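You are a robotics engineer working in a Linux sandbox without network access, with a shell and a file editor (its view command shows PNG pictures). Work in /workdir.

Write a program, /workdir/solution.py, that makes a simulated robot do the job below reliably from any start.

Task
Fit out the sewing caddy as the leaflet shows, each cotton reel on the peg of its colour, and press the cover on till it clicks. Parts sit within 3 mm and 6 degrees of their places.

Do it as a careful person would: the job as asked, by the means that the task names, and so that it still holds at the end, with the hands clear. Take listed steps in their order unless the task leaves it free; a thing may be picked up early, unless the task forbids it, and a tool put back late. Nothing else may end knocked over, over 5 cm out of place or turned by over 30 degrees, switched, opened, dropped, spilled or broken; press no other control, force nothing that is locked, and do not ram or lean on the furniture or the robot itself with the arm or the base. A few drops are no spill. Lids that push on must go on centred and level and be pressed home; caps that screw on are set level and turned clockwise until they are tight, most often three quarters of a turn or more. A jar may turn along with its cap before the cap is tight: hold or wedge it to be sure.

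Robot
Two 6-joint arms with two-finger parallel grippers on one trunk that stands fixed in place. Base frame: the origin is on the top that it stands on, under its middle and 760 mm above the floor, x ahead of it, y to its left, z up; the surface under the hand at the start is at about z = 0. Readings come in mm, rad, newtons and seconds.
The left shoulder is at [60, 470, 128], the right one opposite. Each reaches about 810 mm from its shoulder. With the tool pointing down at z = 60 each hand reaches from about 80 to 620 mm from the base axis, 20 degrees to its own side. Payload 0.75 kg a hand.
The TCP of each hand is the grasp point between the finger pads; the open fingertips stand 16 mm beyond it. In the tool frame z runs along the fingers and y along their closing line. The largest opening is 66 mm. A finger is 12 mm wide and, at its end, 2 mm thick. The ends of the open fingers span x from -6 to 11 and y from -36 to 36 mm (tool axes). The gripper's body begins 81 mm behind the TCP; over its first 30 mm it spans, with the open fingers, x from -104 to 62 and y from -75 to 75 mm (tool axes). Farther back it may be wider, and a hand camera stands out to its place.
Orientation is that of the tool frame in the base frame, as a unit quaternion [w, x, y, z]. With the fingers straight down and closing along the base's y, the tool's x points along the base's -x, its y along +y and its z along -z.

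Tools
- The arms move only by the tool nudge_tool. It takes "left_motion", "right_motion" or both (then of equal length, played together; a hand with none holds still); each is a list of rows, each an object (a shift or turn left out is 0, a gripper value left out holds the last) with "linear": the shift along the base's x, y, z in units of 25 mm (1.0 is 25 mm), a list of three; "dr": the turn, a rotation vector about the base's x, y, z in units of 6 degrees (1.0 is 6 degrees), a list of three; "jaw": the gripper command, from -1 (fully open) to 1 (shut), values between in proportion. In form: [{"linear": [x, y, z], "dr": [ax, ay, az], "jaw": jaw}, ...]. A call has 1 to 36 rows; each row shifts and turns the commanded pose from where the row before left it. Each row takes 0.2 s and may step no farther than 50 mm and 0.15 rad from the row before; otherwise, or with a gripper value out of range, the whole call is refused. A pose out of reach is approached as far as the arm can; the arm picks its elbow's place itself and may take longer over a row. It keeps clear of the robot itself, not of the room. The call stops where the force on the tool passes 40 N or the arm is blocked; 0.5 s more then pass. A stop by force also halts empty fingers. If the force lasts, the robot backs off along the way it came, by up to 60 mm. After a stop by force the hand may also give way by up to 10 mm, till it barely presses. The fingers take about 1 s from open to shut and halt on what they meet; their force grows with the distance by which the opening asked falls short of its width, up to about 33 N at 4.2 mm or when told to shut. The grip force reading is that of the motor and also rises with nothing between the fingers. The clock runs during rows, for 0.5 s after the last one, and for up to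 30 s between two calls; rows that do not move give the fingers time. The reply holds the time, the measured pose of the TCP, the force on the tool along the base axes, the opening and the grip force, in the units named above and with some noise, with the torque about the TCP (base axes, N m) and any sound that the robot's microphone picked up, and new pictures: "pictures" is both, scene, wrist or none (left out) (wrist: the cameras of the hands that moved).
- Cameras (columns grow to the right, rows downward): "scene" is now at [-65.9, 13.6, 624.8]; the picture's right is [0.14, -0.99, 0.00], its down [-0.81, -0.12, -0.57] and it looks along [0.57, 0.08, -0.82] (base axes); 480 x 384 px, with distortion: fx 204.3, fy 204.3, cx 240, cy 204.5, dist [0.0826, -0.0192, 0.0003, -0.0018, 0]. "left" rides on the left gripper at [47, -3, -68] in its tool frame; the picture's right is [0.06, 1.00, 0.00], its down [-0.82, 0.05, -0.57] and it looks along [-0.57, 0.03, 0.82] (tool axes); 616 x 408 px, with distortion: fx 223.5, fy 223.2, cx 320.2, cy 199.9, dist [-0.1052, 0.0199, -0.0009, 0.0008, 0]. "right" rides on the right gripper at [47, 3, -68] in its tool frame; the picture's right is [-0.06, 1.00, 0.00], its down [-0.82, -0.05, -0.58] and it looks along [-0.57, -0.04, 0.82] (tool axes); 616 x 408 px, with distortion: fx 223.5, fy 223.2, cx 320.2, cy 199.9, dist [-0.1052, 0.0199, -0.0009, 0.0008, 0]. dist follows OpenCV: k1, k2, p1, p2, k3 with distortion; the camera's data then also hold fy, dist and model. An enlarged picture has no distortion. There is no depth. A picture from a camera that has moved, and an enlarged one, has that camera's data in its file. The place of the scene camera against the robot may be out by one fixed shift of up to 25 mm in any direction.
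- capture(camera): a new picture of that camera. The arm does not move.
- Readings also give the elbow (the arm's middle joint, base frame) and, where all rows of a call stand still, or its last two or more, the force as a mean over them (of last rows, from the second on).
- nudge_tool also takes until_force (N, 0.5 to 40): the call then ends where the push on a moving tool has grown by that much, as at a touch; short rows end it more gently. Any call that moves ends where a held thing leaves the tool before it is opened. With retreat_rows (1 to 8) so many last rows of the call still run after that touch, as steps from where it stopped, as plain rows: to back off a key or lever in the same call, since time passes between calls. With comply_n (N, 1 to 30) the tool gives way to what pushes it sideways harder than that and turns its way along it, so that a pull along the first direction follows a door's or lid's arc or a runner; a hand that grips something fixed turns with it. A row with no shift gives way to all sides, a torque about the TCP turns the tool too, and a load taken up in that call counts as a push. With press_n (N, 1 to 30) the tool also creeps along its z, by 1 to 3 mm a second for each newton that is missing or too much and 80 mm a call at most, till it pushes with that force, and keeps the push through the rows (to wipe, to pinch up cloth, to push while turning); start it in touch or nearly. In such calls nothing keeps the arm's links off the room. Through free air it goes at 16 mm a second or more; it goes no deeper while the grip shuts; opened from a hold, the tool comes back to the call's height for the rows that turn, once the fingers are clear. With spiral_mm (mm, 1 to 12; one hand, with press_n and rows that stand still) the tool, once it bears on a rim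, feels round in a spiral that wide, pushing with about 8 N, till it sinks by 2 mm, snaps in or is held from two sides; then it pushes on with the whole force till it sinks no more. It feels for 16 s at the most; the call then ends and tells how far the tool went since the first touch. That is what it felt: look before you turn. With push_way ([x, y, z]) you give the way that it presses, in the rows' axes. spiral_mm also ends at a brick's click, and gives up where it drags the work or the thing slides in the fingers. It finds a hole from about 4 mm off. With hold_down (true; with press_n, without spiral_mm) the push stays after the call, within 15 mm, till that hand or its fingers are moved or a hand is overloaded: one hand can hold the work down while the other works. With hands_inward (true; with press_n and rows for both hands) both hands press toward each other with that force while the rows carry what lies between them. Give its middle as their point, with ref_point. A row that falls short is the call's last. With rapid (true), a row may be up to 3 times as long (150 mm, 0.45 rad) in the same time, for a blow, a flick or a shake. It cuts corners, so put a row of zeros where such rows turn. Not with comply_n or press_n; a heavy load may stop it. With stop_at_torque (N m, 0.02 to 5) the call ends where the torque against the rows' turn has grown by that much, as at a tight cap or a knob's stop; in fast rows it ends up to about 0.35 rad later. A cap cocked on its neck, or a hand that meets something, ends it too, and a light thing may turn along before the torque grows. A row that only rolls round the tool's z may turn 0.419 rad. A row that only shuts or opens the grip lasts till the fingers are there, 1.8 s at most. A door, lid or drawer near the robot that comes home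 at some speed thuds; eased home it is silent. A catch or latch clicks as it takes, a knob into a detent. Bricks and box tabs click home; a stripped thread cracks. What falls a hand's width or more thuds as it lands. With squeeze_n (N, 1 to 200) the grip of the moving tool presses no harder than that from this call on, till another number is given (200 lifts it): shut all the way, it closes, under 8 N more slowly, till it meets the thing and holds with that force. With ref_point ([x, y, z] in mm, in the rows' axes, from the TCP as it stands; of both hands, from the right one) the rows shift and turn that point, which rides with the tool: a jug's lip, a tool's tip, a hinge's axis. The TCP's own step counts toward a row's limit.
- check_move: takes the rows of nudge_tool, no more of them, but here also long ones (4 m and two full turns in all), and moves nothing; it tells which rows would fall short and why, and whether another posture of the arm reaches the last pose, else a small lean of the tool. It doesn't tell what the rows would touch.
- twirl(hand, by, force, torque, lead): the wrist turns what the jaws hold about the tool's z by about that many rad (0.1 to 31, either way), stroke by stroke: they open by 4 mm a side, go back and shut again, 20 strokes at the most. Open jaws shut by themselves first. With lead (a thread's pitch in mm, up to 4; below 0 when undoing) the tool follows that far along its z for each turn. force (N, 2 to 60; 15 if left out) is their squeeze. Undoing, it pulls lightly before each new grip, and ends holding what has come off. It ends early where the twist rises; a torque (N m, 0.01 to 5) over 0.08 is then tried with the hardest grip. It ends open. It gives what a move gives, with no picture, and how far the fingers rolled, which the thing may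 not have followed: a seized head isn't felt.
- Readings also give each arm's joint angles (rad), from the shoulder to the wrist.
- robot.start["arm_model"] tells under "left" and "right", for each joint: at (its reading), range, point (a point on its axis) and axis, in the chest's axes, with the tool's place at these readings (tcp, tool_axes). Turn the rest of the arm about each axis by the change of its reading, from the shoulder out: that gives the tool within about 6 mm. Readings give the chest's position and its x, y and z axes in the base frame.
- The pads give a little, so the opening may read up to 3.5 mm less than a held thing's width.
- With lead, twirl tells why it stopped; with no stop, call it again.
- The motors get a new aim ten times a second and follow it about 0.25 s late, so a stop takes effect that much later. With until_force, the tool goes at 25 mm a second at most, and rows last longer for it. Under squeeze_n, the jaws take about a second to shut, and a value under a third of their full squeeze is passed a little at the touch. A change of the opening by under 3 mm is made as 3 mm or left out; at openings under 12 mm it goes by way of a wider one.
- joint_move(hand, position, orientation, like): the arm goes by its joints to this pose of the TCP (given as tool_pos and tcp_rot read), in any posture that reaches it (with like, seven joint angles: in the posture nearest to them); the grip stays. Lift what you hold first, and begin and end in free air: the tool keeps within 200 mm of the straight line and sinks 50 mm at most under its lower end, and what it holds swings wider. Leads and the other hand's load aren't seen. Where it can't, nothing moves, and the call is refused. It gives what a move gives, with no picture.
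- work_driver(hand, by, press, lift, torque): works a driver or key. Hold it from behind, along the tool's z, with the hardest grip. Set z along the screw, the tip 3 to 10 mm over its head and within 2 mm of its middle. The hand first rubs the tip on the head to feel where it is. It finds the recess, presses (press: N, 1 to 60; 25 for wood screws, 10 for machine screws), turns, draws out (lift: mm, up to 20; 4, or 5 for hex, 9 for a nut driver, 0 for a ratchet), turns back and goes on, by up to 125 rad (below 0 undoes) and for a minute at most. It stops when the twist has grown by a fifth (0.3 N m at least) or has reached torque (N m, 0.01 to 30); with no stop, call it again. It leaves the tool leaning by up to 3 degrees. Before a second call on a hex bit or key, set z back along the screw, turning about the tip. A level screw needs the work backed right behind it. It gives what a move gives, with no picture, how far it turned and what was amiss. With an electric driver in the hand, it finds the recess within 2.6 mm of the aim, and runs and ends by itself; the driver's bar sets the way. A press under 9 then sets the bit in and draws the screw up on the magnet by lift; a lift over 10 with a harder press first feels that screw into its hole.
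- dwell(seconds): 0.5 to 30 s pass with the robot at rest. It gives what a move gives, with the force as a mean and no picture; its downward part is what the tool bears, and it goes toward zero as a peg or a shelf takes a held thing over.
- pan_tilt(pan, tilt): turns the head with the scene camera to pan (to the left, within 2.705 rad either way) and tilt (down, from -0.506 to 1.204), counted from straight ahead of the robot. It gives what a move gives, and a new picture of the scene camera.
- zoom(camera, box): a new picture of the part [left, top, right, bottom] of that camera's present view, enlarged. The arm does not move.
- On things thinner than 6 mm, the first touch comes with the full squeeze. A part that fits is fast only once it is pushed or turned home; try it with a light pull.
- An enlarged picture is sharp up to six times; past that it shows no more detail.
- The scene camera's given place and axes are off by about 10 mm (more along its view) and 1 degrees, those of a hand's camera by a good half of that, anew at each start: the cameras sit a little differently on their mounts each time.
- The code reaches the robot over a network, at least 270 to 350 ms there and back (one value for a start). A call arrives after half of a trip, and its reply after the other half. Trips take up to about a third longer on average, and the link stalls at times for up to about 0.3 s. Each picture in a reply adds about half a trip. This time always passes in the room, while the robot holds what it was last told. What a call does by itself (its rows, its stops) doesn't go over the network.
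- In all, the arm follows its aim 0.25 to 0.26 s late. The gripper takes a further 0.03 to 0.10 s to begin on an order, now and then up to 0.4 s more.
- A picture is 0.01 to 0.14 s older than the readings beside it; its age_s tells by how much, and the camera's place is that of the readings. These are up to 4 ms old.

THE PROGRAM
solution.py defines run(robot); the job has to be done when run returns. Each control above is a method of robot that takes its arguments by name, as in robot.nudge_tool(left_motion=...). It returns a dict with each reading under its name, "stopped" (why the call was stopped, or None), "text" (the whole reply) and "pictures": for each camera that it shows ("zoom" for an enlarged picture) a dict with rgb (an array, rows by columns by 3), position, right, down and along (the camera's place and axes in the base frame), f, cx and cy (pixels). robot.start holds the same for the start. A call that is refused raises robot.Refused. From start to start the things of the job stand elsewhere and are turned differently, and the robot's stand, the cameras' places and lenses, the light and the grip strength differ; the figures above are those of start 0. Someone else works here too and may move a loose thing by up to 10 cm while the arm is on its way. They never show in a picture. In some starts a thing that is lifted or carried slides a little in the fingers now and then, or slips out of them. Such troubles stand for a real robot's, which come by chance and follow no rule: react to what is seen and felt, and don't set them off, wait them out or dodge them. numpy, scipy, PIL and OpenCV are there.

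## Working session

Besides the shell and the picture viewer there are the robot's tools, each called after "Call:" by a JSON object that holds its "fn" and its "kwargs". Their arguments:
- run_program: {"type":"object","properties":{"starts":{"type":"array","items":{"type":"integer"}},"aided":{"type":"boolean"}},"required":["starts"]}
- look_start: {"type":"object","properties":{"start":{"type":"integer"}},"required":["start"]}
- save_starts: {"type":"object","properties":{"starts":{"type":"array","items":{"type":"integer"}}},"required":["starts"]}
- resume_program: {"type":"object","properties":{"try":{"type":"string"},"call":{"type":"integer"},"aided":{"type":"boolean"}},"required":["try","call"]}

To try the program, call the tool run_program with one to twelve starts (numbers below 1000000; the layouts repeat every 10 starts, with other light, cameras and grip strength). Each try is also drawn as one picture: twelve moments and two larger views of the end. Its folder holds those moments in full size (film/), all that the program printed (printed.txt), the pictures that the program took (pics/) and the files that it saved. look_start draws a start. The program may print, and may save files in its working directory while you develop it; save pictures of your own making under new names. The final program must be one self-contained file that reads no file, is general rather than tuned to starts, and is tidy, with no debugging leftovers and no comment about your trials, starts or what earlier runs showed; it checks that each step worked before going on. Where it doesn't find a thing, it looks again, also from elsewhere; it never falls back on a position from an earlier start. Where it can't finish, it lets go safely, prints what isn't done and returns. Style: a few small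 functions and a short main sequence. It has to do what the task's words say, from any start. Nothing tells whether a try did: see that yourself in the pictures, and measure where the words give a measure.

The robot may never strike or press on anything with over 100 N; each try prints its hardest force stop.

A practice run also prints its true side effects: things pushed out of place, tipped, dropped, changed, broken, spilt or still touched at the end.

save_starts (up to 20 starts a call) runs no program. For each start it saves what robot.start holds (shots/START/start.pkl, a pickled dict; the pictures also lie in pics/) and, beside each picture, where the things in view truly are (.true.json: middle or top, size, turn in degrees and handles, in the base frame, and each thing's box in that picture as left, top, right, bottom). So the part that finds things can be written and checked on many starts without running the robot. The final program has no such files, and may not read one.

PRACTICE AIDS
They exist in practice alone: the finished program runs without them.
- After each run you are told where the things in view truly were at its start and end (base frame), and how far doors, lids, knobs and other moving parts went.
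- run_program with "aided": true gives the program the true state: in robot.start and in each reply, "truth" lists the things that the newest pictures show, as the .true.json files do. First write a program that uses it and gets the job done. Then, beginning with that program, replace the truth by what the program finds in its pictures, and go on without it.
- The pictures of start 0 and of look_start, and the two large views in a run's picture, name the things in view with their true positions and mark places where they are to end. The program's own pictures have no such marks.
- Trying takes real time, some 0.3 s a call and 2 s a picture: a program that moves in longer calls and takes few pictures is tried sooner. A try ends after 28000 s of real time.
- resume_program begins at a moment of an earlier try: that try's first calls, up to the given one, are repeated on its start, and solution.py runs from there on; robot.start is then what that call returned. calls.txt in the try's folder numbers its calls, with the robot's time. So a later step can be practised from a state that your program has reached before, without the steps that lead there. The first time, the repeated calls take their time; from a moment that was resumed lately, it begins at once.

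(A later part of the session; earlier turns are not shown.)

```bash
cd /workdir; cat src/00_head.py src/10_shape.py src/20_things.py src/30_vision.py
```

```text
"""Fit out the sewing caddy as its leaflet shows and press the cover on.

Every thing is known by its shape and colours, and is placed in the pictures by fitting the
edges of that shape. The caddy is the common reference: the scene camera and both arms are
calibrated on it, and a held part is steered home by looking at part and caddy together.
Units are mm, rad and N. Poses are 4 x 4 matrices in the caddy's frame: its origin lies on
the desk under the middle of the tray, and its x runs from the wells to the reels.
"""
import contextlib
import itertools
from collections import namedtuple

import cv2
import numpy as np
from scipy.spatial.transform import Rotation

X, Y, Z = np.eye(3)
DEG = np.pi / 180


# ---------------------------------------------------------------- poses

def pose(place=(0, 0, 0), turn=(0, 0, 0)):
    """The pose with this origin and this rotation vector."""
    T = np.eye(4)
    T[:3, :3], T[:3, 3] = cv2.Rodrigues(np.array(turn, float))[0], place
    return T


def poses(places, turns):
    """An array of poses from their origins and a Rotation that holds as many turns."""
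    T = np.tile(np.eye(4), (len(turns), 1, 1))
    T[:, :3, :3], T[:, :3, 3] = turns.as_matrix(), places
    return T


def aim(place, heading, lean):
    """The tool pose whose fingers point down, but for a lean toward the heading."""
    return pose(place, heading * Z) @ pose(turn=(np.pi - lean) * Y)


def inverse(T):
    return np.linalg.inv(T)


def apply(T, points):
    return np.asarray(points, float) @ T[:3, :3].T + T[:3, 3]


def unit(v):
    return v / (np.linalg.norm(v, axis=-1, keepdims=True) + 1e-12)


def moved(T, step):
    """T shifted by step[:3] and turned about its own origin by step[3:], both in fixed axes."""
    out = pose(turn=step[3:]) @ T
    out[:3, 3] = T[:3, 3] + step[:3]
    return out


def raised(T, height):
    return pose(height * Z) @ T


def gap(A, B):
    """The step that moves pose A to pose B."""
    turn = Rotation.from_matrix(B[:3, :3] @ A[:3, :3].T).as_rotvec()
    return np.r_[B[:3, 3] - A[:3, 3], turn]


def spread(*sigmas):
    """Covariance of a pose from three spreads in mm and three in degrees."""
    return np.diag((np.array(sigmas, float) * [1, 1, 1, DEG, DEG, DEG]) ** 2)


# ---------------------------------------------------------------- shapes

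# Hue, hue tolerance, least and most saturation. Where two faces meet, the earlier colour
# names the edge. 'light' is brighter than what lies beside it and 'dark' darker; 'grey' and
# 'any' take whatever edge there is; 'none' only hides what lies behind it.
COLOURS = {
    'red': (1, 9, .56, 2), 'orange': (24, 7, .64, 2), 'yellow': (51, 6, .62, 2),
    'green': (131, 18, .38, 2), 'blue': (223, 8, .52, 2), 'purple': (269, 14, .4, 2),
    'pink': (337, 11, .26, .58), 'rose': (0, 10, .16, .66), 'brass': (45, 6, .48, .86),
    'gold': (39, 8, .5, .9), 'brown': (24, 6.5, .36, .78), 'wood': (33, 8, .28, .58),
    'sky': (195, 25, .17, .55), 'tray': (207, 11, .45, 2), 'dark': (0, 999, -1, 2),
    'white': (0, 999, -1, .24), 'light': (0, 999, -1, .24), 'grey': (0, 999, -1, .27),
    'steel': (0, 999, -1, .42), 'any': (0, 999, -1, 2), 'none': (0, -999, -1, 2)}
NAMES = list(COLOURS)
RANGES = np.array(list(COLOURS.values()), np.float32)
DARK, WHITE, LIGHT, GREY, STEEL, ANY, NONE = range(len(NAMES) - 7, len(NAMES))


def loft(rings, colours):
    """Coloured quads between closed rings that run anticlockwise, listed from the top down."""
    rings = np.array(rings, float)
    ahead = np.roll(rings, -1, axis=1)
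    quads = np.stack([rings[:-1], rings[1:], ahead[1:], ahead[:-1]], axis=2)
    return [(q, NAMES.index(c)) for band, c in zip(quads, colours.split()) for q in band]


def lathe(profile, colours, at=(0, 0), sides=24):
    """A round body from its (radius, height) profile."""
    a = np.arange(sides) * 2 * np.pi / sides
    ring = np.c_[np.cos(a), np.sin(a), 0 * a] * (1 + 2.5 / sides ** 2)
    return loft([ring * r + [*at, z] for r, z in profile], colours)


def oblong(half_x, half_y, corner, z, at=(0, 0)):
    """A ring in the form of a rectangle with round corners."""
    points = []
    for k, (sx, sy) in enumerate(((1, 1), (-1, 1), (-1, -1), (1, -1))):
        a = (k + np.linspace(0, 1, 4)) * np.pi / 2
        middle = np.array([sx * (half_x - corner), sy * (half_y - corner)])
        arc = middle + corner * np.c_[np.cos(a), np.sin(a)]
        side = -2 * middle * ((1, 0), (0, 1))[k % 2]
        points += [*arc, *(arc[-1] + side * t for t in np.arange(1, 6) / 6)]
    return np.c_[np.array(points) + at, np.full(len(points), z)]


def block(half_x, half_y, corner, low, high, colours, at=(0, 0)):
    """A closed block; the colours are those of its top, sides and bottom."""
    return loft([oblong(s * half_x, s * half_y, s * corner, z, at)
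                 for s, z in ((0, high), (1, high), (1, low), (0, low))], colours)


class Shape:
    """A coloured surface, with sample points along its edges and spots on its faces."""

    def __init__(self, faces, spacing=3.0, origin=(0, 0, 0)):
        self.quads = np.array([q for q, _ in faces]) - origin
        self.colour = np.array([c for _, c in faces] + [NONE])
        self.centre = self.quads.mean(axis=1)
        cross = np.cross(self.quads[:, 2] - self.quads[:, 0], self.quads[:, 3] - self.quads[:, 1])
        self.normal = unit(cross)
        corners = [[tuple(p) for p in q] for q in self.quads.round(3).tolist()]
        owner = {(a, b): i for i, q in enumerate(corners)
                 for a, b in zip(q, q[1:] + q[:1]) if a != b}
        rows = []
        for (a, b), i in owner.items():
            j = owner.get((b, a), -1)
            a, b = np.array(a), np.array(b)
            if self.colour[i] == NONE:
                continue
            convex = j < 0 or (self.centre[j] - a) @ self.normal[i] < -1e-3
            if convex or self.colour[i] < self.colour[j] or self.normal[i] @ self.normal[j] < .8:
                n = int(np.linalg.norm(b - a) / spacing) + 1
                rows += [(*(a + (b - a) * (k + .5) / n), *unit(b - a), i, j, convex)
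                         for k in range(n)]
        rows = np.array(rows).reshape(-1, 9)
        self.point, self.tangent = rows[:, :3], rows[:, 3:6]
        self.face, self.other, self.convex = rows[:, 6:].astype(int).T
        area = np.linalg.norm(cross, axis=1) * (self.colour[:-1] < ANY)
        random = np.random.default_rng(0)
        self.spot_face = random.choice(len(area), 600, p=area / area.sum())
        u, v = random.random((2, 600, 1))
        a, b, c, d = self.quads[self.spot_face].transpose(1, 0, 2)
        self.spot = (a + u * (b - a)) * (1 - v) + (d + u * (c - d)) * v

    def facing(self, eye):
        return ((eye - self.centre) * self.normal).sum(axis=1) > 0

    def edges(self, eye, creases=False):
        """Points, tangents and colours of the outlines, borders and creases seen from eye."""
        front = np.r_[self.facing(eye), False]
        mine, others = self.colour[self.face], self.colour[self.other]
        sharp = (self.normal[self.face] * self.normal[self.other]).sum(axis=1) < .8
        crease = creases & sharp & (mine == others) & (self.face < self.other) & front[self.other]
        border = np.where(front[self.other], mine < others, self.convex > 0)
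        seen = front[self.face] & (crease | border)
        return self.point[seen], self.tangent[seen], np.where(crease, ANY, mine)[seen]


# ---------------------------------------------------------------- the things of the job

RAINBOW = ('red', 'orange', 'yellow', 'green', 'blue', 'purple')
PEGS = {c: (4.1, 100 - 40 * i) for i, c in enumerate(RAINBOW)}
WELLS = {'red': (-50, 85), 'pink': (-50, 0), 'yellow': (-50, -85)}
CUPS = {'brown': (0, 17), 'white': (0, -17)}
POST, SPINDLE, PINS = (2, 85), (2, -85), ((59.6, 80), (59.6, -40))


def tray_faces():
    """The tray about its middle, with heights counted from the desk."""
    walls = ((0, 0, 0, 13), (87.5, 127.5, 5.5, 13), (87.5, 127.5, 5.5, 34), (90.1, 130, 8, 34),
             (90.1, 130, 8, 20.8), (93.8, 134, 11.4, 20.8), (93.8, 134, 11.4, 11.3))
    faces = loft([oblong(*wall) for wall in walls], 'tray ' * 6)
    for colour, at in WELLS.items():
        faces += lathe([(0, 19), (22.9, 19), (23.8, 19), (23.8, 23.7), (26.4, 23.7), (26.4, 13)],
                       f'{colour} none none any none', at, 32)
    for colour, at in CUPS.items():
        faces += lathe([(0, 13), (8.1, 13), (8.1, 28.8), (11.2, 28.8), (11.2, 13)],
                       f'none none {colour} {colour}', at)
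    for at, tip, radius, top, pad in ((POST, 3.5, 5.5, 33, 11), (SPINDLE, 1.2, 2.5, 59, 9)):
        profile = [(0, top), (tip, top), (radius, top - 2.6), (radius, 18.9), (pad, 18.9)]
        faces += lathe(profile + [(pad, 13)], 'white white white any none', at)
    for at in PINS:
        faces += lathe([(0, 21.1), (1.3, 21.1), (2.55, 18.6), (2.55, 13)], 'white ' * 3, at, 12)
    return faces


def rack_faces():
    faces = block(22.85, 117.8, 3.8, 0, 7.9, 'light light none')
    for colour, (x, y) in PEGS.items():
        faces += lathe([(0, 35.5), (1.6, 35.5), (3, 33), (3, 7.9)], f'{colour} ' * 3, (x, y), 16)
        faces += lathe([(0, 8), (5.45, 8)], colour, (-15.3, y), 16)
    for _, y in PINS:
        faces += lathe([(0, 8), (3.6, 8)], 'dark', (0, y), 12)
    return faces


def divider_faces(half):
    along = np.linspace(20, half - 3, half // 25)
    side = [*((y, 0) for y in along), (half, 3), (half, 22),
            *((y, 22) for y in along[::-1]), (15, 35)]
    outline = np.array(side + [(-y, z) for y, z in side[::-1]])
    core = np.c_[outline[:, 0] * .9, np.full(len(outline), 11)]
    rings = ((1.5, core), (1.5, outline), (-1.5, outline), (-1.5, core))
    return loft([np.insert(ring, 0, x, axis=1) for x, ring in rings], 'grey ' * 3)


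def cover_faces():
    shoulder = [(8.6 * (1 - np.sin(a)), 51.9 + 8.6 * np.cos(a)) for a in np.arange(4) * 30 * DEG]
    rings = [oblong(94 - inset, 133.2 - inset, 11 - inset, z) for inset, z in shoulder + [(0, 0)]]
    faces = loft([oblong(0, 0, 0, 60.5), *rings], 'any ' * 5)
    faces += block(6.8, 49.6, 2, 75, 81.9, 'tray ' * 3)
    for side in (1, -1):
        faces += block(24.7, 1, .4, 0, 23.1, 'tray ' * 3, (0, 135.3 * side))
        faces += block(6.8, 5.6, 2, 60.5, 75, 'none tray none', (0, 44 * side))
    return faces


def reel_faces(colour):
    half = [(0, 34), (3.5, 34), (3.5, 40), (4.95, 40), (11.25, 40), (12.5, 40), (12.5, 37.55),
            (12.1, 37.55)]
    colours = f'none none white {colour} white white none'.split()
    return lathe(half + [(r, 40 - z) for r, z in half[::-1]],
                 ' '.join([*colours, colour, *colours[::-1]]))


def disc_faces(colour, top, colours):
    body = [(21.5, 16.1), (23, 14.5), (23, 1), (22, 0), (0, 0)]
    return lathe(top + body, colours + f' {colour}' * 5, sides=32)


def cushion_faces():
    dome = [(21.1 * np.sin(a) ** .87, 14.3 + 17.4 * np.cos(a) ** .87)
            for a in np.linspace(0, 1.57, 7)]
    return lathe(dome + [(23, 13.6), (23, 1), (22, 0), (0, 0)], 'pink ' * 6 + 'wood ' * 4, sides=32)


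WHEEL_FACES = disc_faces('red', [(0, 16.3), (4, 16.3), (20, 16.3)], 'red rose')
TAPE_FACES = disc_faces('yellow', [(0, 17.1), (7, 17.1), (7, 16.1)], 'white white')
CHALK_FACES = lathe([(0, 58), (2, 58), (7.5, 44), (7.5, 2.8), (5.5, 0), (0, 0)],
                    'sky sky white white white')
CASE_FACES = lathe([(0, 56), (5.8, 56), (7.5, 54), (7.5, 30.1), (7.5, 25.9), (7.5, 2), (5.8, 0),
                    (0, 0)], 'brown brown brown gold brown brown brown')
THIMBLE_FACES = lathe([(0, 22), (6.02, 22), (7.82, 18.85), (9, 3.5), (9.6, 2), (9.1, 0), (0, 0)],
                      'brass brass brass brass brass any')
BOBBIN_FACES = lathe([(0, 12), (3, 12), (10.3, 12), (10.3, 10.9), (9.4, 10.9), (9.4, 1.1),
                      (10.3, 1.1), (10.3, 0), (3, 0), (0, 0)],
                     'dark steel steel none grey none steel steel dark')


class Kind:
    """A kind of part. Its origin is its middle; heights are given from its foot.

    It is gripped at the point grip, where it is width wide. It is sought by its mark (a colour,
    with the radius and height at which that shows) and has to match with a merit of least.
    It fits in so many turns about its axis, and tipped by any of the tips (degrees).
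    """

    def __init__(self, name, faces, width, grip, mark, turns=24, foot=0, tips=(0,), least=.08):
        corners = np.array([quad for quad, _ in faces]).reshape(-1, 3)
        self.half = abs(corners).max(axis=0) * [1, 1, .5]
        self.name, self.width, self.foot, self.round = name, width, foot, turns > 2
        self.span = 0 if self.round else self.half[1]
        self.shape = Shape(faces, 2.5 if self.round else 4, self.half[2] * Z)
        self.heading, self.least = np.pi / 2 * (turns == 2), least if self.round else .4
        self.outline = len(self.shape.edges(np.array([400., 0, 400]))[0])
        self.grip = np.array(grip) - self.half[2] * Z
        self.mark = (NAMES.index(mark[0]), mark[1], (mark[2] - self.half[2]) * Z)
        self.turns = np.array([pose(turn=2 * np.pi * k / turns * Z) for k in range(turns)])
        self.ends = [pose(turn=tip * DEG * Y) for tip in tips]

    def seat(self, at, foot, turn=0):
        return pose((*at, foot + self.half[2]), turn * Z)

    def depth(self, T):
        """How far its lowest point lies under its middle in pose T."""
        return -(self.shape.quads @ T[2, :3]).min()


TRAY = Shape(tray_faces(), 5)
HOLDER = Shape(lathe([(8.1, 9.2), (8.1, 23), (11, 23), (11, 9.2)], 'wood ' * 3))
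FIXTURES = [(TRAY, pose()), *((HOLDER, pose((197.7, y, 0))) for y in (237, 297))]
RACK = Kind('reel rack', rack_faces(), 46, (4.1, 0, 22), ('light', 23, 7.9), turns=1, foot=17.4)
REELS = {c: Kind(f'{c} reel', reel_faces(c), 25, (0, 0, 26), (c, 12, 20), tips=(0, 180))
         for c in RAINBOW}
SHORT = Kind('short divider', divider_faces(57), 3, (0, 0, 27), ('grey', 1.5, 22), turns=2,
             foot=9.4, tips=(0, 6, -6))
LONG = Kind('long divider', divider_faces(126), 3, (0, 0, 27), ('grey', 1.5, 22), turns=2, foot=9.4)
WHEEL = Kind('needle wheel', WHEEL_FACES, 46, (0, 0, 11), ('rose', 18, 16))
CUSHION = Kind('pin cushion', cushion_faces(), 46, (0, 0, 11), ('pink', 18, 22))
TAPE = Kind('tape measure', TAPE_FACES, 46, (0, 0, 11), ('yellow', 20, 10))
CHALK = Kind('chalk pencil', CHALK_FACES, 15, (0, 0, 37), ('sky', 5, 49), least=.14)
CASE = Kind('needle case', CASE_FACES, 15, (0, 0, 38), ('brown', 8, 28), tips=(0, 180), least=.15)
THIMBLE = Kind('thimble', THIMBLE_FACES, 17, (0, 0, 11), ('brass', 8, 11))
BOBBIN = Kind('bobbin', BOBBIN_FACES, 20, (0, 0, 7), ('grey', 9, 6), tips=(0, 180), least=.24)
COVER = Kind('cover', cover_faces(), 13.6, (0, 0, 75), ('tray', 6.8, 81.9), turns=2, foot=9.4)


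class Step:
    """A step of the leaflet: a part, where it belongs, and how far it goes into its holder."""

    def __init__(self, kind, seat, depth):
        self.kind, self.seat, self.depth = kind, seat, depth


RACK_STEP = Step(RACK, RACK.seat((59.6, 0), 13), 8.1)
SHORT_STEPS = [Step(SHORT, SHORT.seat((-30, y), 13, np.pi / 2), 21) for y in (42.5, -42.5)]
LEAFLET = [
    RACK_STEP,
    *(Step(REELS[c], REELS[c].seat((59.6 + x, y), 21), 27.6) for c, (x, y) in PEGS.items()),
    *SHORT_STEPS,
    Step(LONG, LONG.seat((30.6, 0), 13), 21),
    *(Step(kind, kind.seat(WELLS[c], 19), 4.7) for kind, c in zip((WHEEL, CUSHION, TAPE), WELLS)),
    Step(CHALK, CHALK.seat(CUPS['white'], 13), 15.8),
    Step(CASE, CASE.seat(CUPS['brown'], 13), 15.8),
    Step(THIMBLE, THIMBLE.seat(POST, 19), 14),
    *(Step(BOBBIN, BOBBIN.seat(SPINDLE, foot), 59 - foot) for foot in (19, 31, 43)),
    Step(COVER, COVER.seat((0, 0), 23), 11)]


# ---------------------------------------------------------------- seeing

Fit = namedtuple('Fit', 'pose share count info')


def likeness(rgb, colour):
    """How well pixels match a colour index (or an array of them), from 0 to 1."""
    hsv = cv2.cvtColor(rgb.reshape(-1, 1, 3), cv2.COLOR_RGB2HSV).reshape(rgb.shape)
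    hue, width, low, high = np.moveaxis(RANGES[colour], -1, 0)
    margins = ((width - abs((hsv[..., 0] - hue + 180) % 360 - 180)) / 5,
               (hsv[..., 1] - low) / .12, (high - hsv[..., 1]) / .12, (hsv[..., 2] - 15) / 12)
    return np.prod([np.clip(m + .5, 0, 1) for m in margins], axis=0)


def contrast(inside, outside, colour):
    """How well pairs of pixels match the two sides of an edge of a colour, from -1 to 1."""
    like = likeness(inside, colour)
    step = np.clip(6 * np.log((inside.sum(axis=-1) + 24) / (outside.sum(axis=-1) + 24)), -1, 1)
    plain = like - likeness(outside, colour)
    white, grey = np.maximum(plain, like * step), like * abs(step) ** .5
    return np.select([colour == DARK, colour == WHITE, colour == LIGHT, colour >= GREY],
                     [-step, white, like * step, grey], plain)


class Shot:
    """A picture, the pose of its camera, and the things that may hide others in it."""

    def __init__(self, picture, camera, gains=np.ones(3)):
        rgb = np.float32(picture['rgb'])
        burnt = np.clip((rgb - 240) / 15, 0, 1)
        rgb = np.float32(rgb * (gains + burnt * (max(gains) - gains)))
        self.rgb = cv2.GaussianBlur(rgb, (0, 0), .7)
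        self.size = np.array(self.rgb.shape[1::-1])
        self.f = np.array([picture['f'], picture.get('fy', picture['f'])])
        self.middle = np.array([picture['cx'], picture['cy']]) - .5
        self.dist = np.array(picture.get('dist', np.zeros(5)), float)
        self.camera, self.gains, self.blockers = camera, gains, []

    @property
    def eye(self):
        return self.camera[:3, 3]

    def project(self, points):
        local = (points - self.eye) @ self.camera[:3, :3]
        ab = local[..., :2] / np.maximum(local[..., 2:], 1e-3)
        ab /= np.maximum(1, np.linalg.norm(ab, axis=-1, keepdims=True) / 2.2)
        a, b = ab[..., 0], ab[..., 1]
        k1, k2, p1, p2 = self.dist[:4]
        r2 = a * a + b * b
        k = 1 + k1 * r2 + k2 * r2 * r2 + 2 * p1 * b + 2 * p2 * a
        return self.middle + self.f * np.stack([a * k + p2 * r2, b * k + p1 * r2], axis=-1)

    def on_level(self, pixels, z):
        """The points at height z that show at these pixels."""
        ab = cv2.undistortPoints((pixels[:, None] - self.middle) / self.f, np.eye(3), self.dist)
        rays = np.c_[ab[:, 0], np.ones(len(ab))] @ self.camera[:3, :3].T
        return self.eye + rays * (z - self.eye[2]) / rays[:, 2:]

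    def within(self, pixels, margin=3):
        return ((pixels > margin) & (pixels < self.size - 1 - margin)).all(axis=-1)

    def sample(self, pixels):
        return cv2.remap(self.rgb, pixels.astype(np.float32), None, cv2.INTER_LINEAR,
                         borderMode=cv2.BORDER_REPLICATE)

    def patch(self, point, half, scale):
        """A small picture that looks right at a point: half mm each way, scale px to the mm."""
        along, n = unit(point - self.eye), int(half * scale)
        right = unit(np.cross(self.camera[:3, 1], along))
        camera = self.camera.copy()
        camera[:3, :3] = np.c_[right, np.cross(along, right), along]
        steps = (np.arange(-2 * n, 2 * n) + .5) / (2 * scale)
        pixels = self.project(point + steps[:, None, None] * camera[:3, 1] + steps[:, None] * right)
        rgb = cv2.resize(self.sample(pixels), (2 * n, 2 * n), interpolation=cv2.INTER_AREA)
        f = scale * np.linalg.norm(point - self.eye)
        patch = Shot({'rgb': rgb, 'f': f, 'cx': n, 'cy': n}, camera)
        patch.blockers = self.blockers
        return patch

    def paint(self, things, window):
        """Draws things within a window of pixels: the face at each pixel, and those faces."""
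        faces = []
        for shape, T in things:
            front = shape.facing(apply(inverse(T), self.eye))
            faces.append((apply(T, shape.quads[front]), shape.normal[front] @ T[:3, :3].T,
                          shape.colour[:-1][front]))
        quads, normals, colours = map(np.concatenate, zip(*faces))
        depth, corners = (quads - self.eye) @ self.camera[:3, 2], self.project(quads)
        drawn = ((corners.max(axis=1) > window[0]) & (corners.min(axis=1) < window[1])).all(axis=1)
        drawn = np.flatnonzero(drawn & (depth.min(axis=1) > 1))
        canvas = np.full(self.rgb.shape[:2], -1, np.int32)
        corners = np.round(corners * 8).astype(np.int32)
        for i in drawn[np.argsort(-depth[drawn].max(axis=1))]:
            cv2.fillConvexPoly(canvas, corners[i], int(i), shift=3)
        return canvas, np.r_[quads[:, 0], [Z]], np.r_[normals, [0 * Z]], np.r_[colours, NONE]

    def index(self, pixels):
        return tuple(np.round(np.clip(pixels, 0, self.size - 1)).astype(int).T[::-1])

    def edges(self, shape, T, close=False):
        """The edges of a shape at pose T that stand out in this picture, in the shape's frame."""
        edges = shape.edges(apply(inverse(T), self.eye), close)
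        points = apply(T, edges[0])
        pixels, _, out = self.frame(points, edges[1] @ T[:3, :3].T)
        seen = self.within(pixels)
        if seen.any():
            window = pixels[seen].min(axis=0) - 3, pixels[seen].max(axis=0) + 3
            canvas, corner, normal, colour = self.paint([(shape, T)] + self.blockers, window)
            for side in (-2, 0, 2):
                face = canvas[self.index(pixels + side * out)]
                seen &= ((corner[face] - points) * normal[face]).sum(axis=1) < (3 if side else .8)
            seen &= (colour[face] != edges[2]) | (edges[2] >= DARK) | close
        return tuple(column[seen] for column in edges)

    def frame(self, points, tangents):
        """Pixels of edge points, and the picture's directions along and out of the edges."""
        pixels = self.project(points)
        along = unit(self.project(points + .1 * tangents) - pixels)
        return pixels, along, along[..., ::-1] * [-1, 1]

    def offsets(self, edges, T, reach, close=False):
        """How far out from each expected edge the real one lies (px), and if there is one."""
        points, tangents, colours = edges
        pixels, along, out = self.frame(apply(T, points), tangents @ T[:3, :3].T)
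        steps = np.arange(-reach - 2, reach + 2.1, .5)
        line = pixels[:, None] + steps[:, None] * out[:, None]
        rgb = sum(self.sample(line + k * along[:, None]) for k in (-1.3, 0, 1.3)) / 3
        slope = np.linalg.norm(rgb[:, 6:-2] - rgb[:, 2:-6], axis=2)
        slope /= 2 * rgb.mean(axis=(1, 2))[:, None] + 20
        score = slope * (contrast(rgb[:, :-8], rgb[:, 8:], colours[:, None]) + .6 * close)
        steps = steps[4:-4]
        before, peak, after = slope[:, :-2], slope[:, 1:-1], slope[:, 2:]
        score = (score * np.exp(-(steps / reach) ** 2))[:, 1:-1] * (peak >= before) * (peak > after)
        k = np.arange(len(points)), score.argmax(axis=1)
        fine = (before[k] - after[k]) / np.minimum(before[k] - 2 * peak[k] + after[k], -1e-9) / 4
        found = (score[k] > .04) & self.within(pixels)
        return steps[1 + k[1]] + np.clip(fine, -.25, .25), found, out

    def scores(self, shape, T, guesses, width):
        """How well the shape's coloured edges fit the picture at each of many poses like T."""
        points, tangents, colours = shape.edges(apply(inverse(T), self.eye))
        use = np.flatnonzero(colours != ANY)
        use, scores = use[::len(use) // 250 + 1], []
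        for some in np.array_split(guesses, len(guesses) // 1000 + 1):
            turns, places = some[:, :3, :3].transpose(0, 2, 1), some[:, None, :3, 3]
            pixels, _, out = self.frame(points[use] @ turns + places, tangents[use] @ turns)
            inside, outside = self.sample(pixels - width * out), self.sample(pixels + width * out)
            score = contrast(inside, outside, colours[use])
            scores.append((score * self.within(pixels)).mean(axis=1))
        return np.concatenate(scores)

    def matching(self, shape, T):
        """The pixels at which the shape should show, its colours there, and how well they agree."""
        canvas, _, _, colours = self.paint([(shape, T)] + self.blockers, (0, self.size))
        mask = (canvas >= 0) & (canvas < shape.facing(apply(inverse(T), self.eye)).sum())
        colours = np.minimum(colours[canvas[mask]], ANY)
        return mask, colours, likeness(self.rgb[mask], colours) if mask.any() else np.zeros(0)

    def agreement(self, shape, T):
        _, colours, like = self.matching(shape, T)
        return like[colours < ANY].sum() / max((colours < ANY).sum(), 1)

    def showing(self, shape, T):
        """A mask of the pixels that the shape explains."""
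        mask, _, like = self.matching(shape, T)
        mask[mask] = like > .3
        return cv2.dilate(np.uint8(mask), np.ones((5, 5)))


def fit(shots, shape, prior, cov, start=None, reaches=(7, 5, 3, 2), close=False):
    """The pose at which the shape's edges best match the pictures, given a rough one."""
    T, stiff = prior if start is None else start, np.linalg.inv(cov)
    for n, reach in enumerate(reaches):
        if n in (0, len(reaches) - 2):
            edges = [shot.edges(shape, T, close) for shot in shots]
        rows, errors, total = [np.zeros((0, 6))], [np.zeros(0)], 0
        for shot, seen in zip(shots, edges):
            if len(seen[0]):
                offset, found, out = shot.offsets(seen, T, reach, close)
                points = apply(T, seen[0][found])
                slope = np.stack([((shot.project(points + .01 * e) - shot.project(points))
                                   * out[found]).sum(axis=1) * 100 for e in (X, Y, Z)], axis=1)
                rows.append(np.c_[slope, np.cross(points - T[:3, 3], slope)])
                errors.append(offset[found])
                total += len(found)
        rows, errors, step = np.concatenate(rows), np.concatenate(errors), np.zeros(6)
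        for scale in np.array([1, .5, .3, .3]) * reach:
            weight = 1 / (1 + ((errors - rows @ step) / scale) ** 2) ** 2
            info = rows.T @ (rows * weight[:, None])
            step = np.linalg.solve(info + stiff, rows.T @ (weight * errors) + stiff @ gap(T, prior))
        T = moved(T, step)
    count = int((abs(errors - rows @ step) < 1).sum())
    return Fit(T, count / max(total, 1), count, info)


def search(shot, shape, prior, cov, draws=1500, tries=4):
    """As fit, where the rough pose may be too far off for its edges to be found from there."""
    steps = np.random.default_rng(0).multivariate_normal(np.zeros(6), cov, draws)
    guesses = poses(prior[:3, 3] + steps[:, :3],
                    Rotation.from_rotvec(steps[:, 3:]) * Rotation.from_matrix(prior[:3, :3]))
    starts = [prior, *guesses[np.argsort(-shot.scores(shape, prior, guesses, 4))[:tries]]]
    return max((fit([shot], shape, prior, cov, start, (10, 7, 5, 3, 2)) for start in starts),
               key=lambda found: found.count * found.share)
```

```bash
cd /workdir; cat src/55_plan.py hooks.py wrapper.py t72.py
```

```text
# ---------------------------------------------------------------- planning grasps

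Plan = namedtuple('Plan', 'cost arm grasp start seat')
PINCH = np.array([3.5, 0, 13])   # the point of the tool that grips
CLEAR = 85                       # what is carried passes at this height
GRID = np.mgrid[-460:480, -620:640].transpose(1, 2, 0)
MARGINS = ((8, .3), (5, 1), (3, 3), (1, 6))  # mm round the hand, and the cost of lacking them
# Boxes of the hand behind its fingers: x from and to, half the width in y, z from and to.
HAND_BOXES = ((-34, 14, 80, -110, -76), (34, 66, 16, -113, -81), (-109, -54, 28, -150, -104),
              (-39, 39, 39, -230, -101), (-34, 24, 45, -80, -52))
HAND_BODY = Shape([face for x0, x1, y, z0, z1 in HAND_BOXES for face in
                   block((x1 - x0) / 2, y, 5, z0, z1, 'dark ' * 3, ((x0 + x1) / 2, 0))], 20)
SIGHT_LINE = np.linspace((47, 0, -68), PINCH, 20)[:-4]   # from the hand's camera


def hand_points(opening):
    """Points on the surface of the hand."""
    z = np.r_[15.6:-10:-2.5, -10:-52:-5]
    sections = np.array(FINGER).T
    x0, x1, y0, y1 = (np.interp(-z, -sections[0], values) for values in sections[1:])
    points = [np.c_[x0 + t * (x1 - x0), side * (opening / 2 + y), z]
              for t in np.linspace(0, 1, 5) for side in (1, -1) for y in (y0, y1)]
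    for x0, x1, y, z0, z1 in HAND_BOXES:
        box = np.stack(np.meshgrid(*(np.linspace(a, b, (b - a) // 11 + 2)
                                     for a, b in ((x0, x1), (-y, y), (z0, z1)))), axis=-1)
        low, high = box.min(axis=(0, 1, 2)), box.max(axis=(0, 1, 2))
        points.append(box[((box == low) | (box == high)).any(axis=-1)])
    return np.concatenate(points)


def ground(arms, shot, explained):
    """Heights of the board, the leaflet's stand, the robot, and whatever hides the desk behind."""
    x, y = GRID[..., 0], GRID[..., 1]
    heights = np.maximum(floor_under(GRID), 2.04 * (x - 254) * (y > -275) * (y < 150))
    bodies = [(arms[0].base[:2, 3], 60, 700)]
    for arm in arms:
        bodies += [(arm.shoulder[:2], 110, 25), (arm.shoulder[:2], 100, 200)]
    for middle, radius, top in bodies:
        heights = np.maximum(heights, top * (np.linalg.norm(GRID - middle, axis=-1) < radius))
    behind = (x > 255) & (y >= 150)
    tint = shot.rgb / (shot.rgb.sum(axis=2, keepdims=True) + 1)
    cells = np.c_[GRID[behind], 0 * x[behind]]
    pixels = shot.project(cells)
    desk = np.median(tint[shot.index(pixels[shot.within(pixels) & (cells[:, 0] < 300)])], axis=0)
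    bare = cv2.medianBlur(np.uint8(np.linalg.norm(tint - desk, axis=2) < .07) | explained, 9)
    hidden = True
    for z in range(0, 240, 8):
        pixels = shot.project(cells + z * Z)
        hidden &= ~shot.within(pixels) | (bare[shot.index(pixels)] == 0)
        heights[behind] += hidden * np.where(shot.within(pixels), 4, 12)
    return heights


def relief(heights, things):
    """The height map with these things on it, widened by each of the margins."""
    tops = np.zeros(heights.shape, np.float32)
    quads = np.concatenate([apply(T, shape.quads) for shape, T in things])
    for quad in quads[np.argsort(quads[..., 2].max(axis=1))]:
        corners = np.int32(8 * (quad[:, :2] - GRID[0, 0])[:, ::-1])
        cv2.fillConvexPoly(tops, corners, quad[:, 2].max(), shift=3)
    return [cv2.dilate(np.float32(np.maximum(tops, heights)) + r / 4,
                       cv2.getStructuringElement(cv2.MORPH_ELLIPSE, (2 * r + 1,) * 2))
            for r, _ in MARGINS]


def room(body, tools, maps):
    """The least height of a body's points over each map, in each tool pose."""
    points = body @ tools[:, :3, :3].transpose(0, 2, 1) + tools[:, None, :3, 3]
    cells = np.clip(np.round(points[..., :2] - GRID[0, 0]), 0, np.array(GRID.shape[:2]) - 1)
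    i, j = np.moveaxis(cells.astype(int), -1, 0)
    return np.array([(points[..., 2] - heights[i, j]).min(axis=1) for heights in maps])


def headroom(tool):
    """How far the tool has to rise for its fingers to pass over everything."""
    return np.maximum(CLEAR + 12 - tool[..., 2, 3], 35)


def backed_off(tool):
    """Tool poses drawn back along the fingers till these pass over everything."""
    out, along = tool.copy(), tool[..., :3, 2]
    out[..., :3, 3] += along * headroom(tool)[..., None] / np.minimum(along[..., 2:], -.3)
    return out


def strain(arm, tools, opening, maps, lift):
    """The cost of working in each tool pose, from reach, joints, room and the camera's view."""
    cost = np.where(abs(tools[:, 2, 1]) < .55, 10 * tools[:, 2, 1] ** 2, np.inf)
    for T in (tools, raised(tools, lift), backed_off(tools)):
        q, reach = arm.joints(T), arm.reach(T)
        able = ((q > arm.limits[:, 0] + .15) & (q < arm.limits[:, 1] - .15)).all(axis=1)
        able &= (reach < REACH) & (q[:, 4] > .3) & (abs(q[:, 3]) < 2) & (T[:, 2, 2] < -.45)
        effort = (np.maximum(reach - 540, 0) / 70) ** 2 + q ** 2 @ [0, 0, 0, .05, 0, .02]
        cost += np.where(able, effort, np.inf)
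    able = np.isfinite(cost)
    rooms = room(hand_points(opening), tools[able], maps)
    penalties = np.where(rooms.T < 0, [penalty for _, penalty in MARGINS], 0).sum(axis=1)
    hidden = room(SIGHT_LINE, tools[able], maps[-1:])[0] < 0
    cost[able] += np.where(rooms[-1] > -2.5, penalties + hidden, np.inf)
    return cost


def level(kind, T):
    """The same pose of a round part, spun so that its y axis is level."""
    return T @ pose(turn=np.arctan2(T[2, 1], T[2, 0]) * Z) if kind.round and T[2, 2] < .999 else T


def plan(arms, kind, start, seat, maps, failed=()):
    """The best way to take a part from one pose to another.

    Grips like those that failed are shunned, and one like the hand's present pose is favoured.
    """
    starts = np.array([level(kind, start @ end) @ turn for end in kind.ends for turn in kind.turns])
    seats, plans = level(kind, seat) @ kind.turns, []
    usual = 15 if seat[2, 2] > .5 else 75
    for lean, shallow in itertools.product(range(-60, 151, 5), (0, 2.5)):
        grasp = aim(kind.grip, kind.heading, lean * DEG) @ pose(-PINCH - shallow * Z)
        for arm in arms:
            pick, put = (strain(arm, T @ grasp, min(kind.width + spare, WIDEST), maps,
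                                CLEAR + kind.half[2] - T[0, 2, 3])
                         for T, spare in ((starts, 12), (seats, 5)))
            for tool, within, extra in [(arm.tool, .25, -.4), *((T, .5, 3) for T in failed)]:
                turns = np.linalg.norm((starts @ grasp - tool)[:, :3, :3], axis=(1, 2))
                pick += extra * (turns < within)
            cost = pick.min() + put.min() + ((lean - usual) / 35) ** 2 + shallow
            plans.append(Plan(cost, arm, grasp, starts[pick.argmin()], seats[put.argmin()]))
    return min(plans, key=first)


"""dev hooks: logging, state dumps for resuming, overlays"""
import core, sys, pickle, numpy as np, os, time, traceback, warnings, json, functools
from core import *
from tools import overlay
warnings.simplefilter('ignore')
np.set_printoptions(precision=1,suppress=True,linewidth=190)
U=np.array([1,1,1,DEG,DEG,DEG]); MOVES=[]; RAW={}; S=dict(n=0,clock=0,step=0)
KINDS={s.kind.name:s.kind for s in LEAFLET}
class Proxy:
    def __init__(s,r): s.r=r; s.start=r.start; s.Refused=r.Refused
    def __getattr__(s,name):
        f=getattr(s.r,name)
        def g(**k):
            out=f(**k); S['n']+=1; S['clock']=out.get('clock',S['clock']); S['last']=out
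            for p in out.get('pictures',{}).values(): p['n']=S['n']
            if out.get('stopped'): log('STOPPED',name,out['stopped'])
            if out.get('heard'): log('SOUND',repr(out['heard']))
            return out
        return g
def log(*a):
    if os.path.abspath('.')!='/workdir': print('[%d]'%S['n'],*a,file=open('log.txt','a'))
def ids(o):
    if isinstance(o,Proxy): return 'robot'
    if isinstance(o,Kind): return 'k'+o.name
    if isinstance(o,Step): return 'p%d'%LEAFLET.index(o)
    if o is TRAY: return 'TRAY'
    if o is HAND_BODY: return 'HAND'
    if o is HOLDER: return 'HOLDER'
    if isinstance(o,Shape):
        for k in KINDS.values():
            if o is k.shape: return 's'+k.name
class P(pickle.Pickler):
    def persistent_id(s,o): return ids(o)
def dump(o,f):
    with open(f,'wb') as h: P(h).dump(o)
def load(f,robot=None):
    class Un(pickle.Unpickler):
        def persistent_load(s,i): return robot if i=='robot' else TRAY if i=='TRAY' else HAND_BODY if i=='HAND' else HOLDER if i=='HOLDER' else LEAFLET[int(i[1:])] if i[0]=='p' else KINDS[i[1:]] if i[0]=='k' else KINDS[i[1:]].shape
    return Un(open(f,'rb')).load()
def wrap(owner,name):
    def deco(g):
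        f=getattr(owner,name); RAW.setdefault(name,f); setattr(owner,name,functools.wraps(f)(lambda *a,**k:g(f,*a,**k))); return g
    return deco
def hl(T): return '%.0f/%.0f'%(np.degrees(np.arctan2(-T[0,1],T[1,1])),np.degrees(np.arcsin(-T[2,0])))
def describe(p): return '%s%.1f %s>%s'%(p.arm.side[0],p.cost,hl(p.start@p.grasp),hl(p.seat@p.grasp))
def name_of(shape): return (ids(shape) or 'fing').replace(' ','_')
@wrap(Shot,'__init__')
def _(f,s,picture,*a,**k): f(s,picture,*a,**k); s.n=picture.get('n')
def pack(sh):
    d={k:v for k,v in sh.__dict__.items() if k!='rgb'}; d['blockers']=[(b if ids(b) else 2*float(abs(b.quads[0,0,1])),T) for b,T in sh.blockers]; return d
VERB=os.path.exists('/workdir/verbose')
@wrap(Arm,'follow')
def _(f,s,path,*a,**k):
    q0=s.q; bias=s.bias.copy(); r=f(s,path,*a,**k); miss=gap(s.tools(path[-1:])[0]@pose(PINCH),s.tool@pose(PINCH))/U
    MOVES.append(dict(n=S['n'],side=s.side,q0=q0,path=path,q=s.q,cmd=s.unchain(s.command)[0],stop=r,force=s.reply[s.side+'_force'],opening=s.opening,bias=bias,free=k.get('free',True)))
    if VERB: log('   move',len(path)-1,'by',gap(s.tools(path[:1])[0]@pose(PINCH),s.tools(path[-1:])[0]@pose(PINCH))[:3],'miss',miss,'F',np.array(s.reply[s.side+'_force']))
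    return r
@wrap(Arm,'grip')
def _(f,s,o,**k):
    a=s.tool; f(s,o,**k); log('  grip %.1f -> %.1f F%.0f'%(o,s.opening,s.reply[s.side+'_grasp_force']),'moved',(gap(a,s.tool)/U)[:3])
@wrap(Arm,'calibrate')
def _(f,s,shot,shape,**k):
    a=s.tool; r=f(s,shot,shape,**k)
    if VERB or not r: log('  calib',r,gap(a,s.tool)/U)
    return r
@wrap(core,'plan')
def _(f,*a,**k):
    p=f(*a,**k)
    if sys._getframe(2).f_code.co_name not in ('<lambda>','<genexpr>'): log('  plan',describe(p),'at',p.start[:3,3],'tilt %.0f'%np.degrees(np.arccos(np.clip(p.start[2,2],-1,1))))
    return p
@wrap(core,'refine')
def _(f,shots,kind,T,cov,*a,**k):
    r=f(shots,kind,T,cov,*a,**k); tag='%04d_%s'%(S['n'],kind.name.replace(' ','_'))
    log('  refine',kind.name,gap(T,r.pose)/U,'share %.2f n %d'%(r.share,r.count),'at',r.pose[:3,3],'axis',r.pose[:2,2]/DEG,'agree %.2f'%shots[-1].agreement(kind.shape,r.pose),'<'.join([n for n in (sys._getframe(i).f_code.co_name for i in range(2,6)) if n not in ('match','_','<lambda>')][:2]))
    os.makedirs('o',exist_ok=True); dump(([pack(s) for s in shots],kind,T,cov,r.pose),f'o/{tag}.pkl')
    return r
def state(bench):
    k=len(LEAFLET)-len(bench.todo); dump((bench,S['n']),'state_%02d_%d.pkl'%(k,S['n'])); dump(MOVES,'moves.pkl')
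@wrap(core,'fit_part')
def _(f,bench,step,*a):
    state(bench); log('== step',LEAFLET.index(step),step.kind.name,'t=%.0f'%S['clock']); return f(bench,step,*a)
def resume(robot,path):
    robot=Proxy(robot); bench,S['n']=load(path,robot)
    for a in bench.arms: a.outward=np.sign(a.root[1])
    if isinstance(bench.done,list): bench.done={s:T for s,(_,T) in zip(LEAFLET,bench.done)}
    return bench

@wrap(Arm,'settle')
def _(f,s,goal,point,*a):
    n=S['n']; r=f(s,goal,point,*a); log('  settled in',S['n']-n,apply(s.tool,point)-apply(goal,point),'yaw %.1f'%(gap(goal,s.tool)[5]/DEG),'' if r else 'FAILED'); return r
@wrap(Arm,'ease')
def _(f,s,goal,point,**k):
    r=f(s,goal,point,**k)
    if k: log('  entered',apply(s.tool,point)-apply(goal,point),'F',np.array(s.reply[s.side+'_force']))
    return r

def _init(s,*a): Exception.__init__(s,*a); log('RETRY',*a)
Retry.__init__=_init
@wrap(core,'recognise')
def _(f,shot,wanted,known):
    r=f(shot,wanted,known); left=list(wanted)
    for k,T in r[0]: left.remove(k)
    log('  survey missing',[k.name for k in left],'found',[(k.name,*T[:3,3].round().astype(int).tolist(),int(np.degrees(np.arccos(np.clip(T[2,2],-1,1))))) for k,T in r[0]])
    cv2.imwrite('survey_%04d.jpg'%S['n'],np.uint8(np.clip(shot.rgb[...,::-1],0,255))); dump((pack(shot),wanted,known),'survey_%04d.pkl'%S['n'])
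    return r
@wrap(Arm,'press')
def _(f,s,force): f(s,force); log('  pressed',force,s.tool[:3,3])
def main(robot,path=None,steps=99):
    try: main2(robot,path,steps)
    finally: dump(MOVES,'moves.pkl'); log('END t=%.0f'%S['clock'])
def main2(robot,path,steps):
    if path is None: core.run(Proxy(robot))
    else:
        bench=resume(robot,path)
        try:
            for step in bench.todo[:steps] if isinstance(steps,int) else [LEAFLET[k] for k in steps]: bench.done[step]=core.complete(bench,step)
        except Unfinished as e: print('stopped',e)
        stand_clear(bench)
@wrap(Arm,'sink')
def _(f,s,depth):
    f(s,depth); goal,point=S['goal']; log('  entered',apply(s.tool,point)-apply(goal,point),'F',np.array(s.reply[s.side+'_force']))
@wrap(core,'lower')
def _(f,*a):
    S['goal']=a[1:3]; n=S['n']; r=f(*a); log('  lowered in',S['n']-n,'left %.1f'%r); return r

import sys; sys.path.insert(0,'/workdir')
import hooks
def run(robot): hooks.main(robot)
from ov import *
ims=[]
for t in sys.argv[2:]:
    f=cases(sys.argv[1],t)[-1]; shots,kind,T,cov,R=case(f)
    for s in shots[-2:]:
        im=overlay(s,[(kind.shape,R)]); cv2.putText(im,os.path.basename(f)[:4],(5,18),0,.55,(0,255,255),1); ims.append(im)
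mont(ims,'v/a.png',3,.85)
```

```bash
cd /workdir; grep -n "== step" runs/045_start107/log.txt; awk '/== step 7/,/== step 9/' runs/045_start107/log.txt | cut -c1-200; cat ov.py
```

```text
2:[58] == step 0 reel rack t=68
18:[85] == step 1 red reel t=148
33:[109] == step 2 orange reel t=185
48:[138] == step 3 yellow reel t=231
63:[166] == step 4 green reel t=276
90:[210] == step 5 blue reel t=373
105:[239] == step 6 purple reel t=423
120:[264] == step 7 short divider t=465
147:[319] == step 8 short divider t=554
162:[350] == step 9 long divider t=609
243:[564] == step 9 long divider t=892
323:[774] == step 9 long divider t=1197
335:[824] == step 9 long divider t=1268
348:[877] == step 9 long divider t=1345
362:[931] == step 9 long divider t=1425
375:[984] == step 9 long divider t=1503
387:[1034] == step 9 long divider t=1576
[264] == step 7 short divider t=465
[264]   plan r1.6 90/30>-0/30 at [229.5 -75.1  26.5] tilt 6
[267]   refine short divider [-1.3  7.5  2.2 -0.5 -1.3 -0.6] share 0.68 n 93 at [227.9 -67.5  28.9] axis [-1.4  0.5] agree 1.00 sight<approach
[268]   plan r1.0 89/34>-0/35 at [227.9 -67.5  28.9] tilt 7
[270]   refine short divider [-1.   0.4  1.6 -0.2  4.5  0.2] share 0.57 n 61 at [226.9 -67.1  30.5] axis [-2.9  0.8] agree 0.96 confirm<pick
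[271]   settled in 0 [-0.  -0.2  1. ] yaw -0.0 
[272]   grip 0.0 -> 2.3 F23 moved [ 0.9 -0.7  0.6]
[277]   refine short divider [-0.1  0.9  2.3  0.9  8.9  0.8] share 0.44 n 75 at [-33.9  43.2 106.4] axis [ 9.1 -1.2] agree 0.00 in_hand<look_at_seat
[277]   refine short divider [-7.4  1.2  4.   0.8 21.8 -0.3] share 0.57 n 97 at [-41.1  43.5 108.1] axis [21.5 -1.2] agree 0.00 in_hand<look_at_seat
[279]   calib False [0. 0. 0. 0. 0. 0.]
[281]   refine short divider [  1.    2.1  -2.7   0.3 -12.1  -1.3] share 0.75 n 56 at [-29.6  44.7  53.6] axis [-12.   -0.1] agree 0.00 in_hand<look_at_seat
[284]   settled in 3 [ 0.3 -0.6 -1.6] yaw 0.1 
[285]   entered [ 2.5 -1.7 14.9] F [1.6 6.7 0.7]
[287]   lowered in 3 left 8.2
[290]   refine short divider [ 1.7 -0.1  0.8 -0.5 -3.3  0.4] share 0.73 n 60 at [-28.2  42.9  38. ] axis [-3.7  0.4] agree 0.47 in_hand<look_at_seat
[295]   refine short divider [-1.7 -0.   1.6  0.4  2.6 -0.4] share 0.79 n 73 at [-32.3  42.9  56.5] axis [ 2.5 -0.3] agree 0.88 in_hand<look_at_seat
[297]   settled in 2 [-0.2 -0.4  0.4] yaw 0.1 
[298]   entered [ 1.2 -1.1 14.6] F [ 0.6 -2.8 -0.2]
[300]   lowered in 3 left 5.1
[303]   refine short divider [-0.1 -0.1  0.3  0.2 -2.2 -0. ] share 0.76 n 56 at [-30.3  42.7  35.3] axis [-2.9 -0.3] agree 0.47 in_hand<look_at_seat
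[308]   refine short divider [-3.1 -0.2  2.9  0.   2.2 -0.5] share 0.87 n 65 at [-33.3  42.1  59.6] axis [2.  0.1] agree 0.85 in_hand<look_at_seat
[310]   settled in 2 [-0.2 -0.   0.6] yaw -0.1 
[311]   entered [ 2.3 -0.6 13.1] F [ 0.   0.4 -0.1]
[313]   lowered in 3 left 4.2
[316]   refine short divider [-1.8 -0.  -0.9 -0.3  4.6  0.2] share 0.81 n 60 at [-31.6  42.5  33.4] axis [ 3.9 -0.3] agree 0.43 in_hand<look_at_seat
[317]   grip 8.0 -> 8.4 F0 moved [-0.2  1.1 -0.5]
[319]   refine short divider [ 0.3  0.6  0.8 -0.3 -0.1 -0.2] share 0.77 n 30 at [-29.7  43.1  31.3] axis [-0.1  0.3] agree 0.90 confirm<fit_part
[319] == step 8 short divider t=554
[319]   plan l0.7 -90/30>-0/30 at [229.2  75.1  26.6] tilt 6
[322]   refine short divider [-1.5 -0.  -0.8 -0.  -0.2  0.1] share 0.64 n 88 at [227.6  75.1  26. ] axis [-0.4  0.1] agree 1.00 sight<approach
[323]   plan l0.3 -90/25>-0/25 at [227.6  75.1  26. ] tilt 6
[325]   refine short divider [ 0.2  0.5  0.2 -0.   0.8 -0. ] share 0.58 n 63 at [227.9  75.5  26.1] axis [-5.6  0. ] agree 1.00 confirm<pick
[327]   settled in 1 [-0.1 -0.5  1.3] yaw 0.0 
[328]   grip 0.0 -> 2.1 F23 moved [ 0.2 -0.2  0.1]
[333]   refine short divider [-1.8 -0.3  0.1  0.1 -1.8 -0.1] share 0.83 n 149 at [-33.3 -43.  101.3] axis [-1.3 -0.2] agree 0.86 in_hand<look_at_seat
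[337]   refine short divider [ 0.6  0.1 -1.5 -0.1  1.9  0.2] share 0.87 n 156 at [-30.2 -43.5  58.9] axis [1.7 0.1] agree 0.78 in_hand<look_at_seat
[340]   settled in 3 [ 0.4 -0.7  0.2] yaw -0.3 
[341]   entered [ 2.4  0.9 14.3] F [ 1.5 -2.   1.1]
[344]   lowered in 4 left -0.1
[347]   refine short divider [ 0.4  0.2 -0.3  0.4  0.1  0.1] share 0.96 n 107 at [-30.  -42.2  30. ] axis [-0.1 -0.1] agree 0.00 in_hand<look_at_seat
[348]   grip 8.0 -> 8.0 F0 moved [-0.3  0.1 -0.1]
[350]   refine short divider [-0.5  0.3 -0.2 -0.1  0.3  0. ] share 0.86 n 54 at [-30.5 -42.2  30.3] axis [0.3 0.1] agree 0.87 confirm<fit_part
[350] == step 9 long divider t=609
"""ov.py RUN tagprefix... : overlays of logged refine calls"""
from hooks import *
from tools import overlay, mont
import glob, sys
from PIL import Image
def picfile(run,n):
    calls=[l.split() for l in open(run+'/calls.txt')]; ns=[int(c[0]) for c in calls if c and c[0].isdigit() and c[3] in('zoom','capture','pan_tilt')]
    files=sorted((f for f in glob.glob(run+'/pics/*.png') if not os.path.basename(f).startswith('000_')),key=lambda f:int(os.path.basename(f).split('_')[0]))
    return files[ns.index(n)-len(ns)]
def unpack(run,d):
    sh=Shot({'rgb':np.array(Image.open(picfile(run,d['n'])).convert('RGB')),'f':1,'cx':0,'cy':0},d['camera'],d['gains']); sh.__dict__.update(d)
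    sh.blockers=[(fingers(b) if isinstance(b,float) else b,T) for b,T in d['blockers']]; return sh
def case(f):
    run=f.split('/o/')[0]; shots,*rest=load(f); return [unpack(run,d) for d in shots],*rest
def cases(run,pat): return sorted(glob.glob(f'runs/{run}/o/*{pat}*.pkl'))
if __name__=='__main__':
    ims=[]
    for t in sys.argv[2:]:
        for f in cases(sys.argv[1],t):
            shots,kind,T,cov,R0=case(f); r=RAW['refine'](shots,kind,T,cov); R=r.pose; print(os.path.basename(f),gap(R0,R)/U,'%.2f'%r.share,r.count); im=overlay(shots[-1],[(kind.shape,R)]); cv2.putText(im,os.path.basename(f)[:-4],(5,18),0,.55,(0,255,255),1); ims.append(im)
    mont(ims,'v/a.png',2 if len(ims)<=4 else 3,1 if len(ims)<=6 else .8)
```

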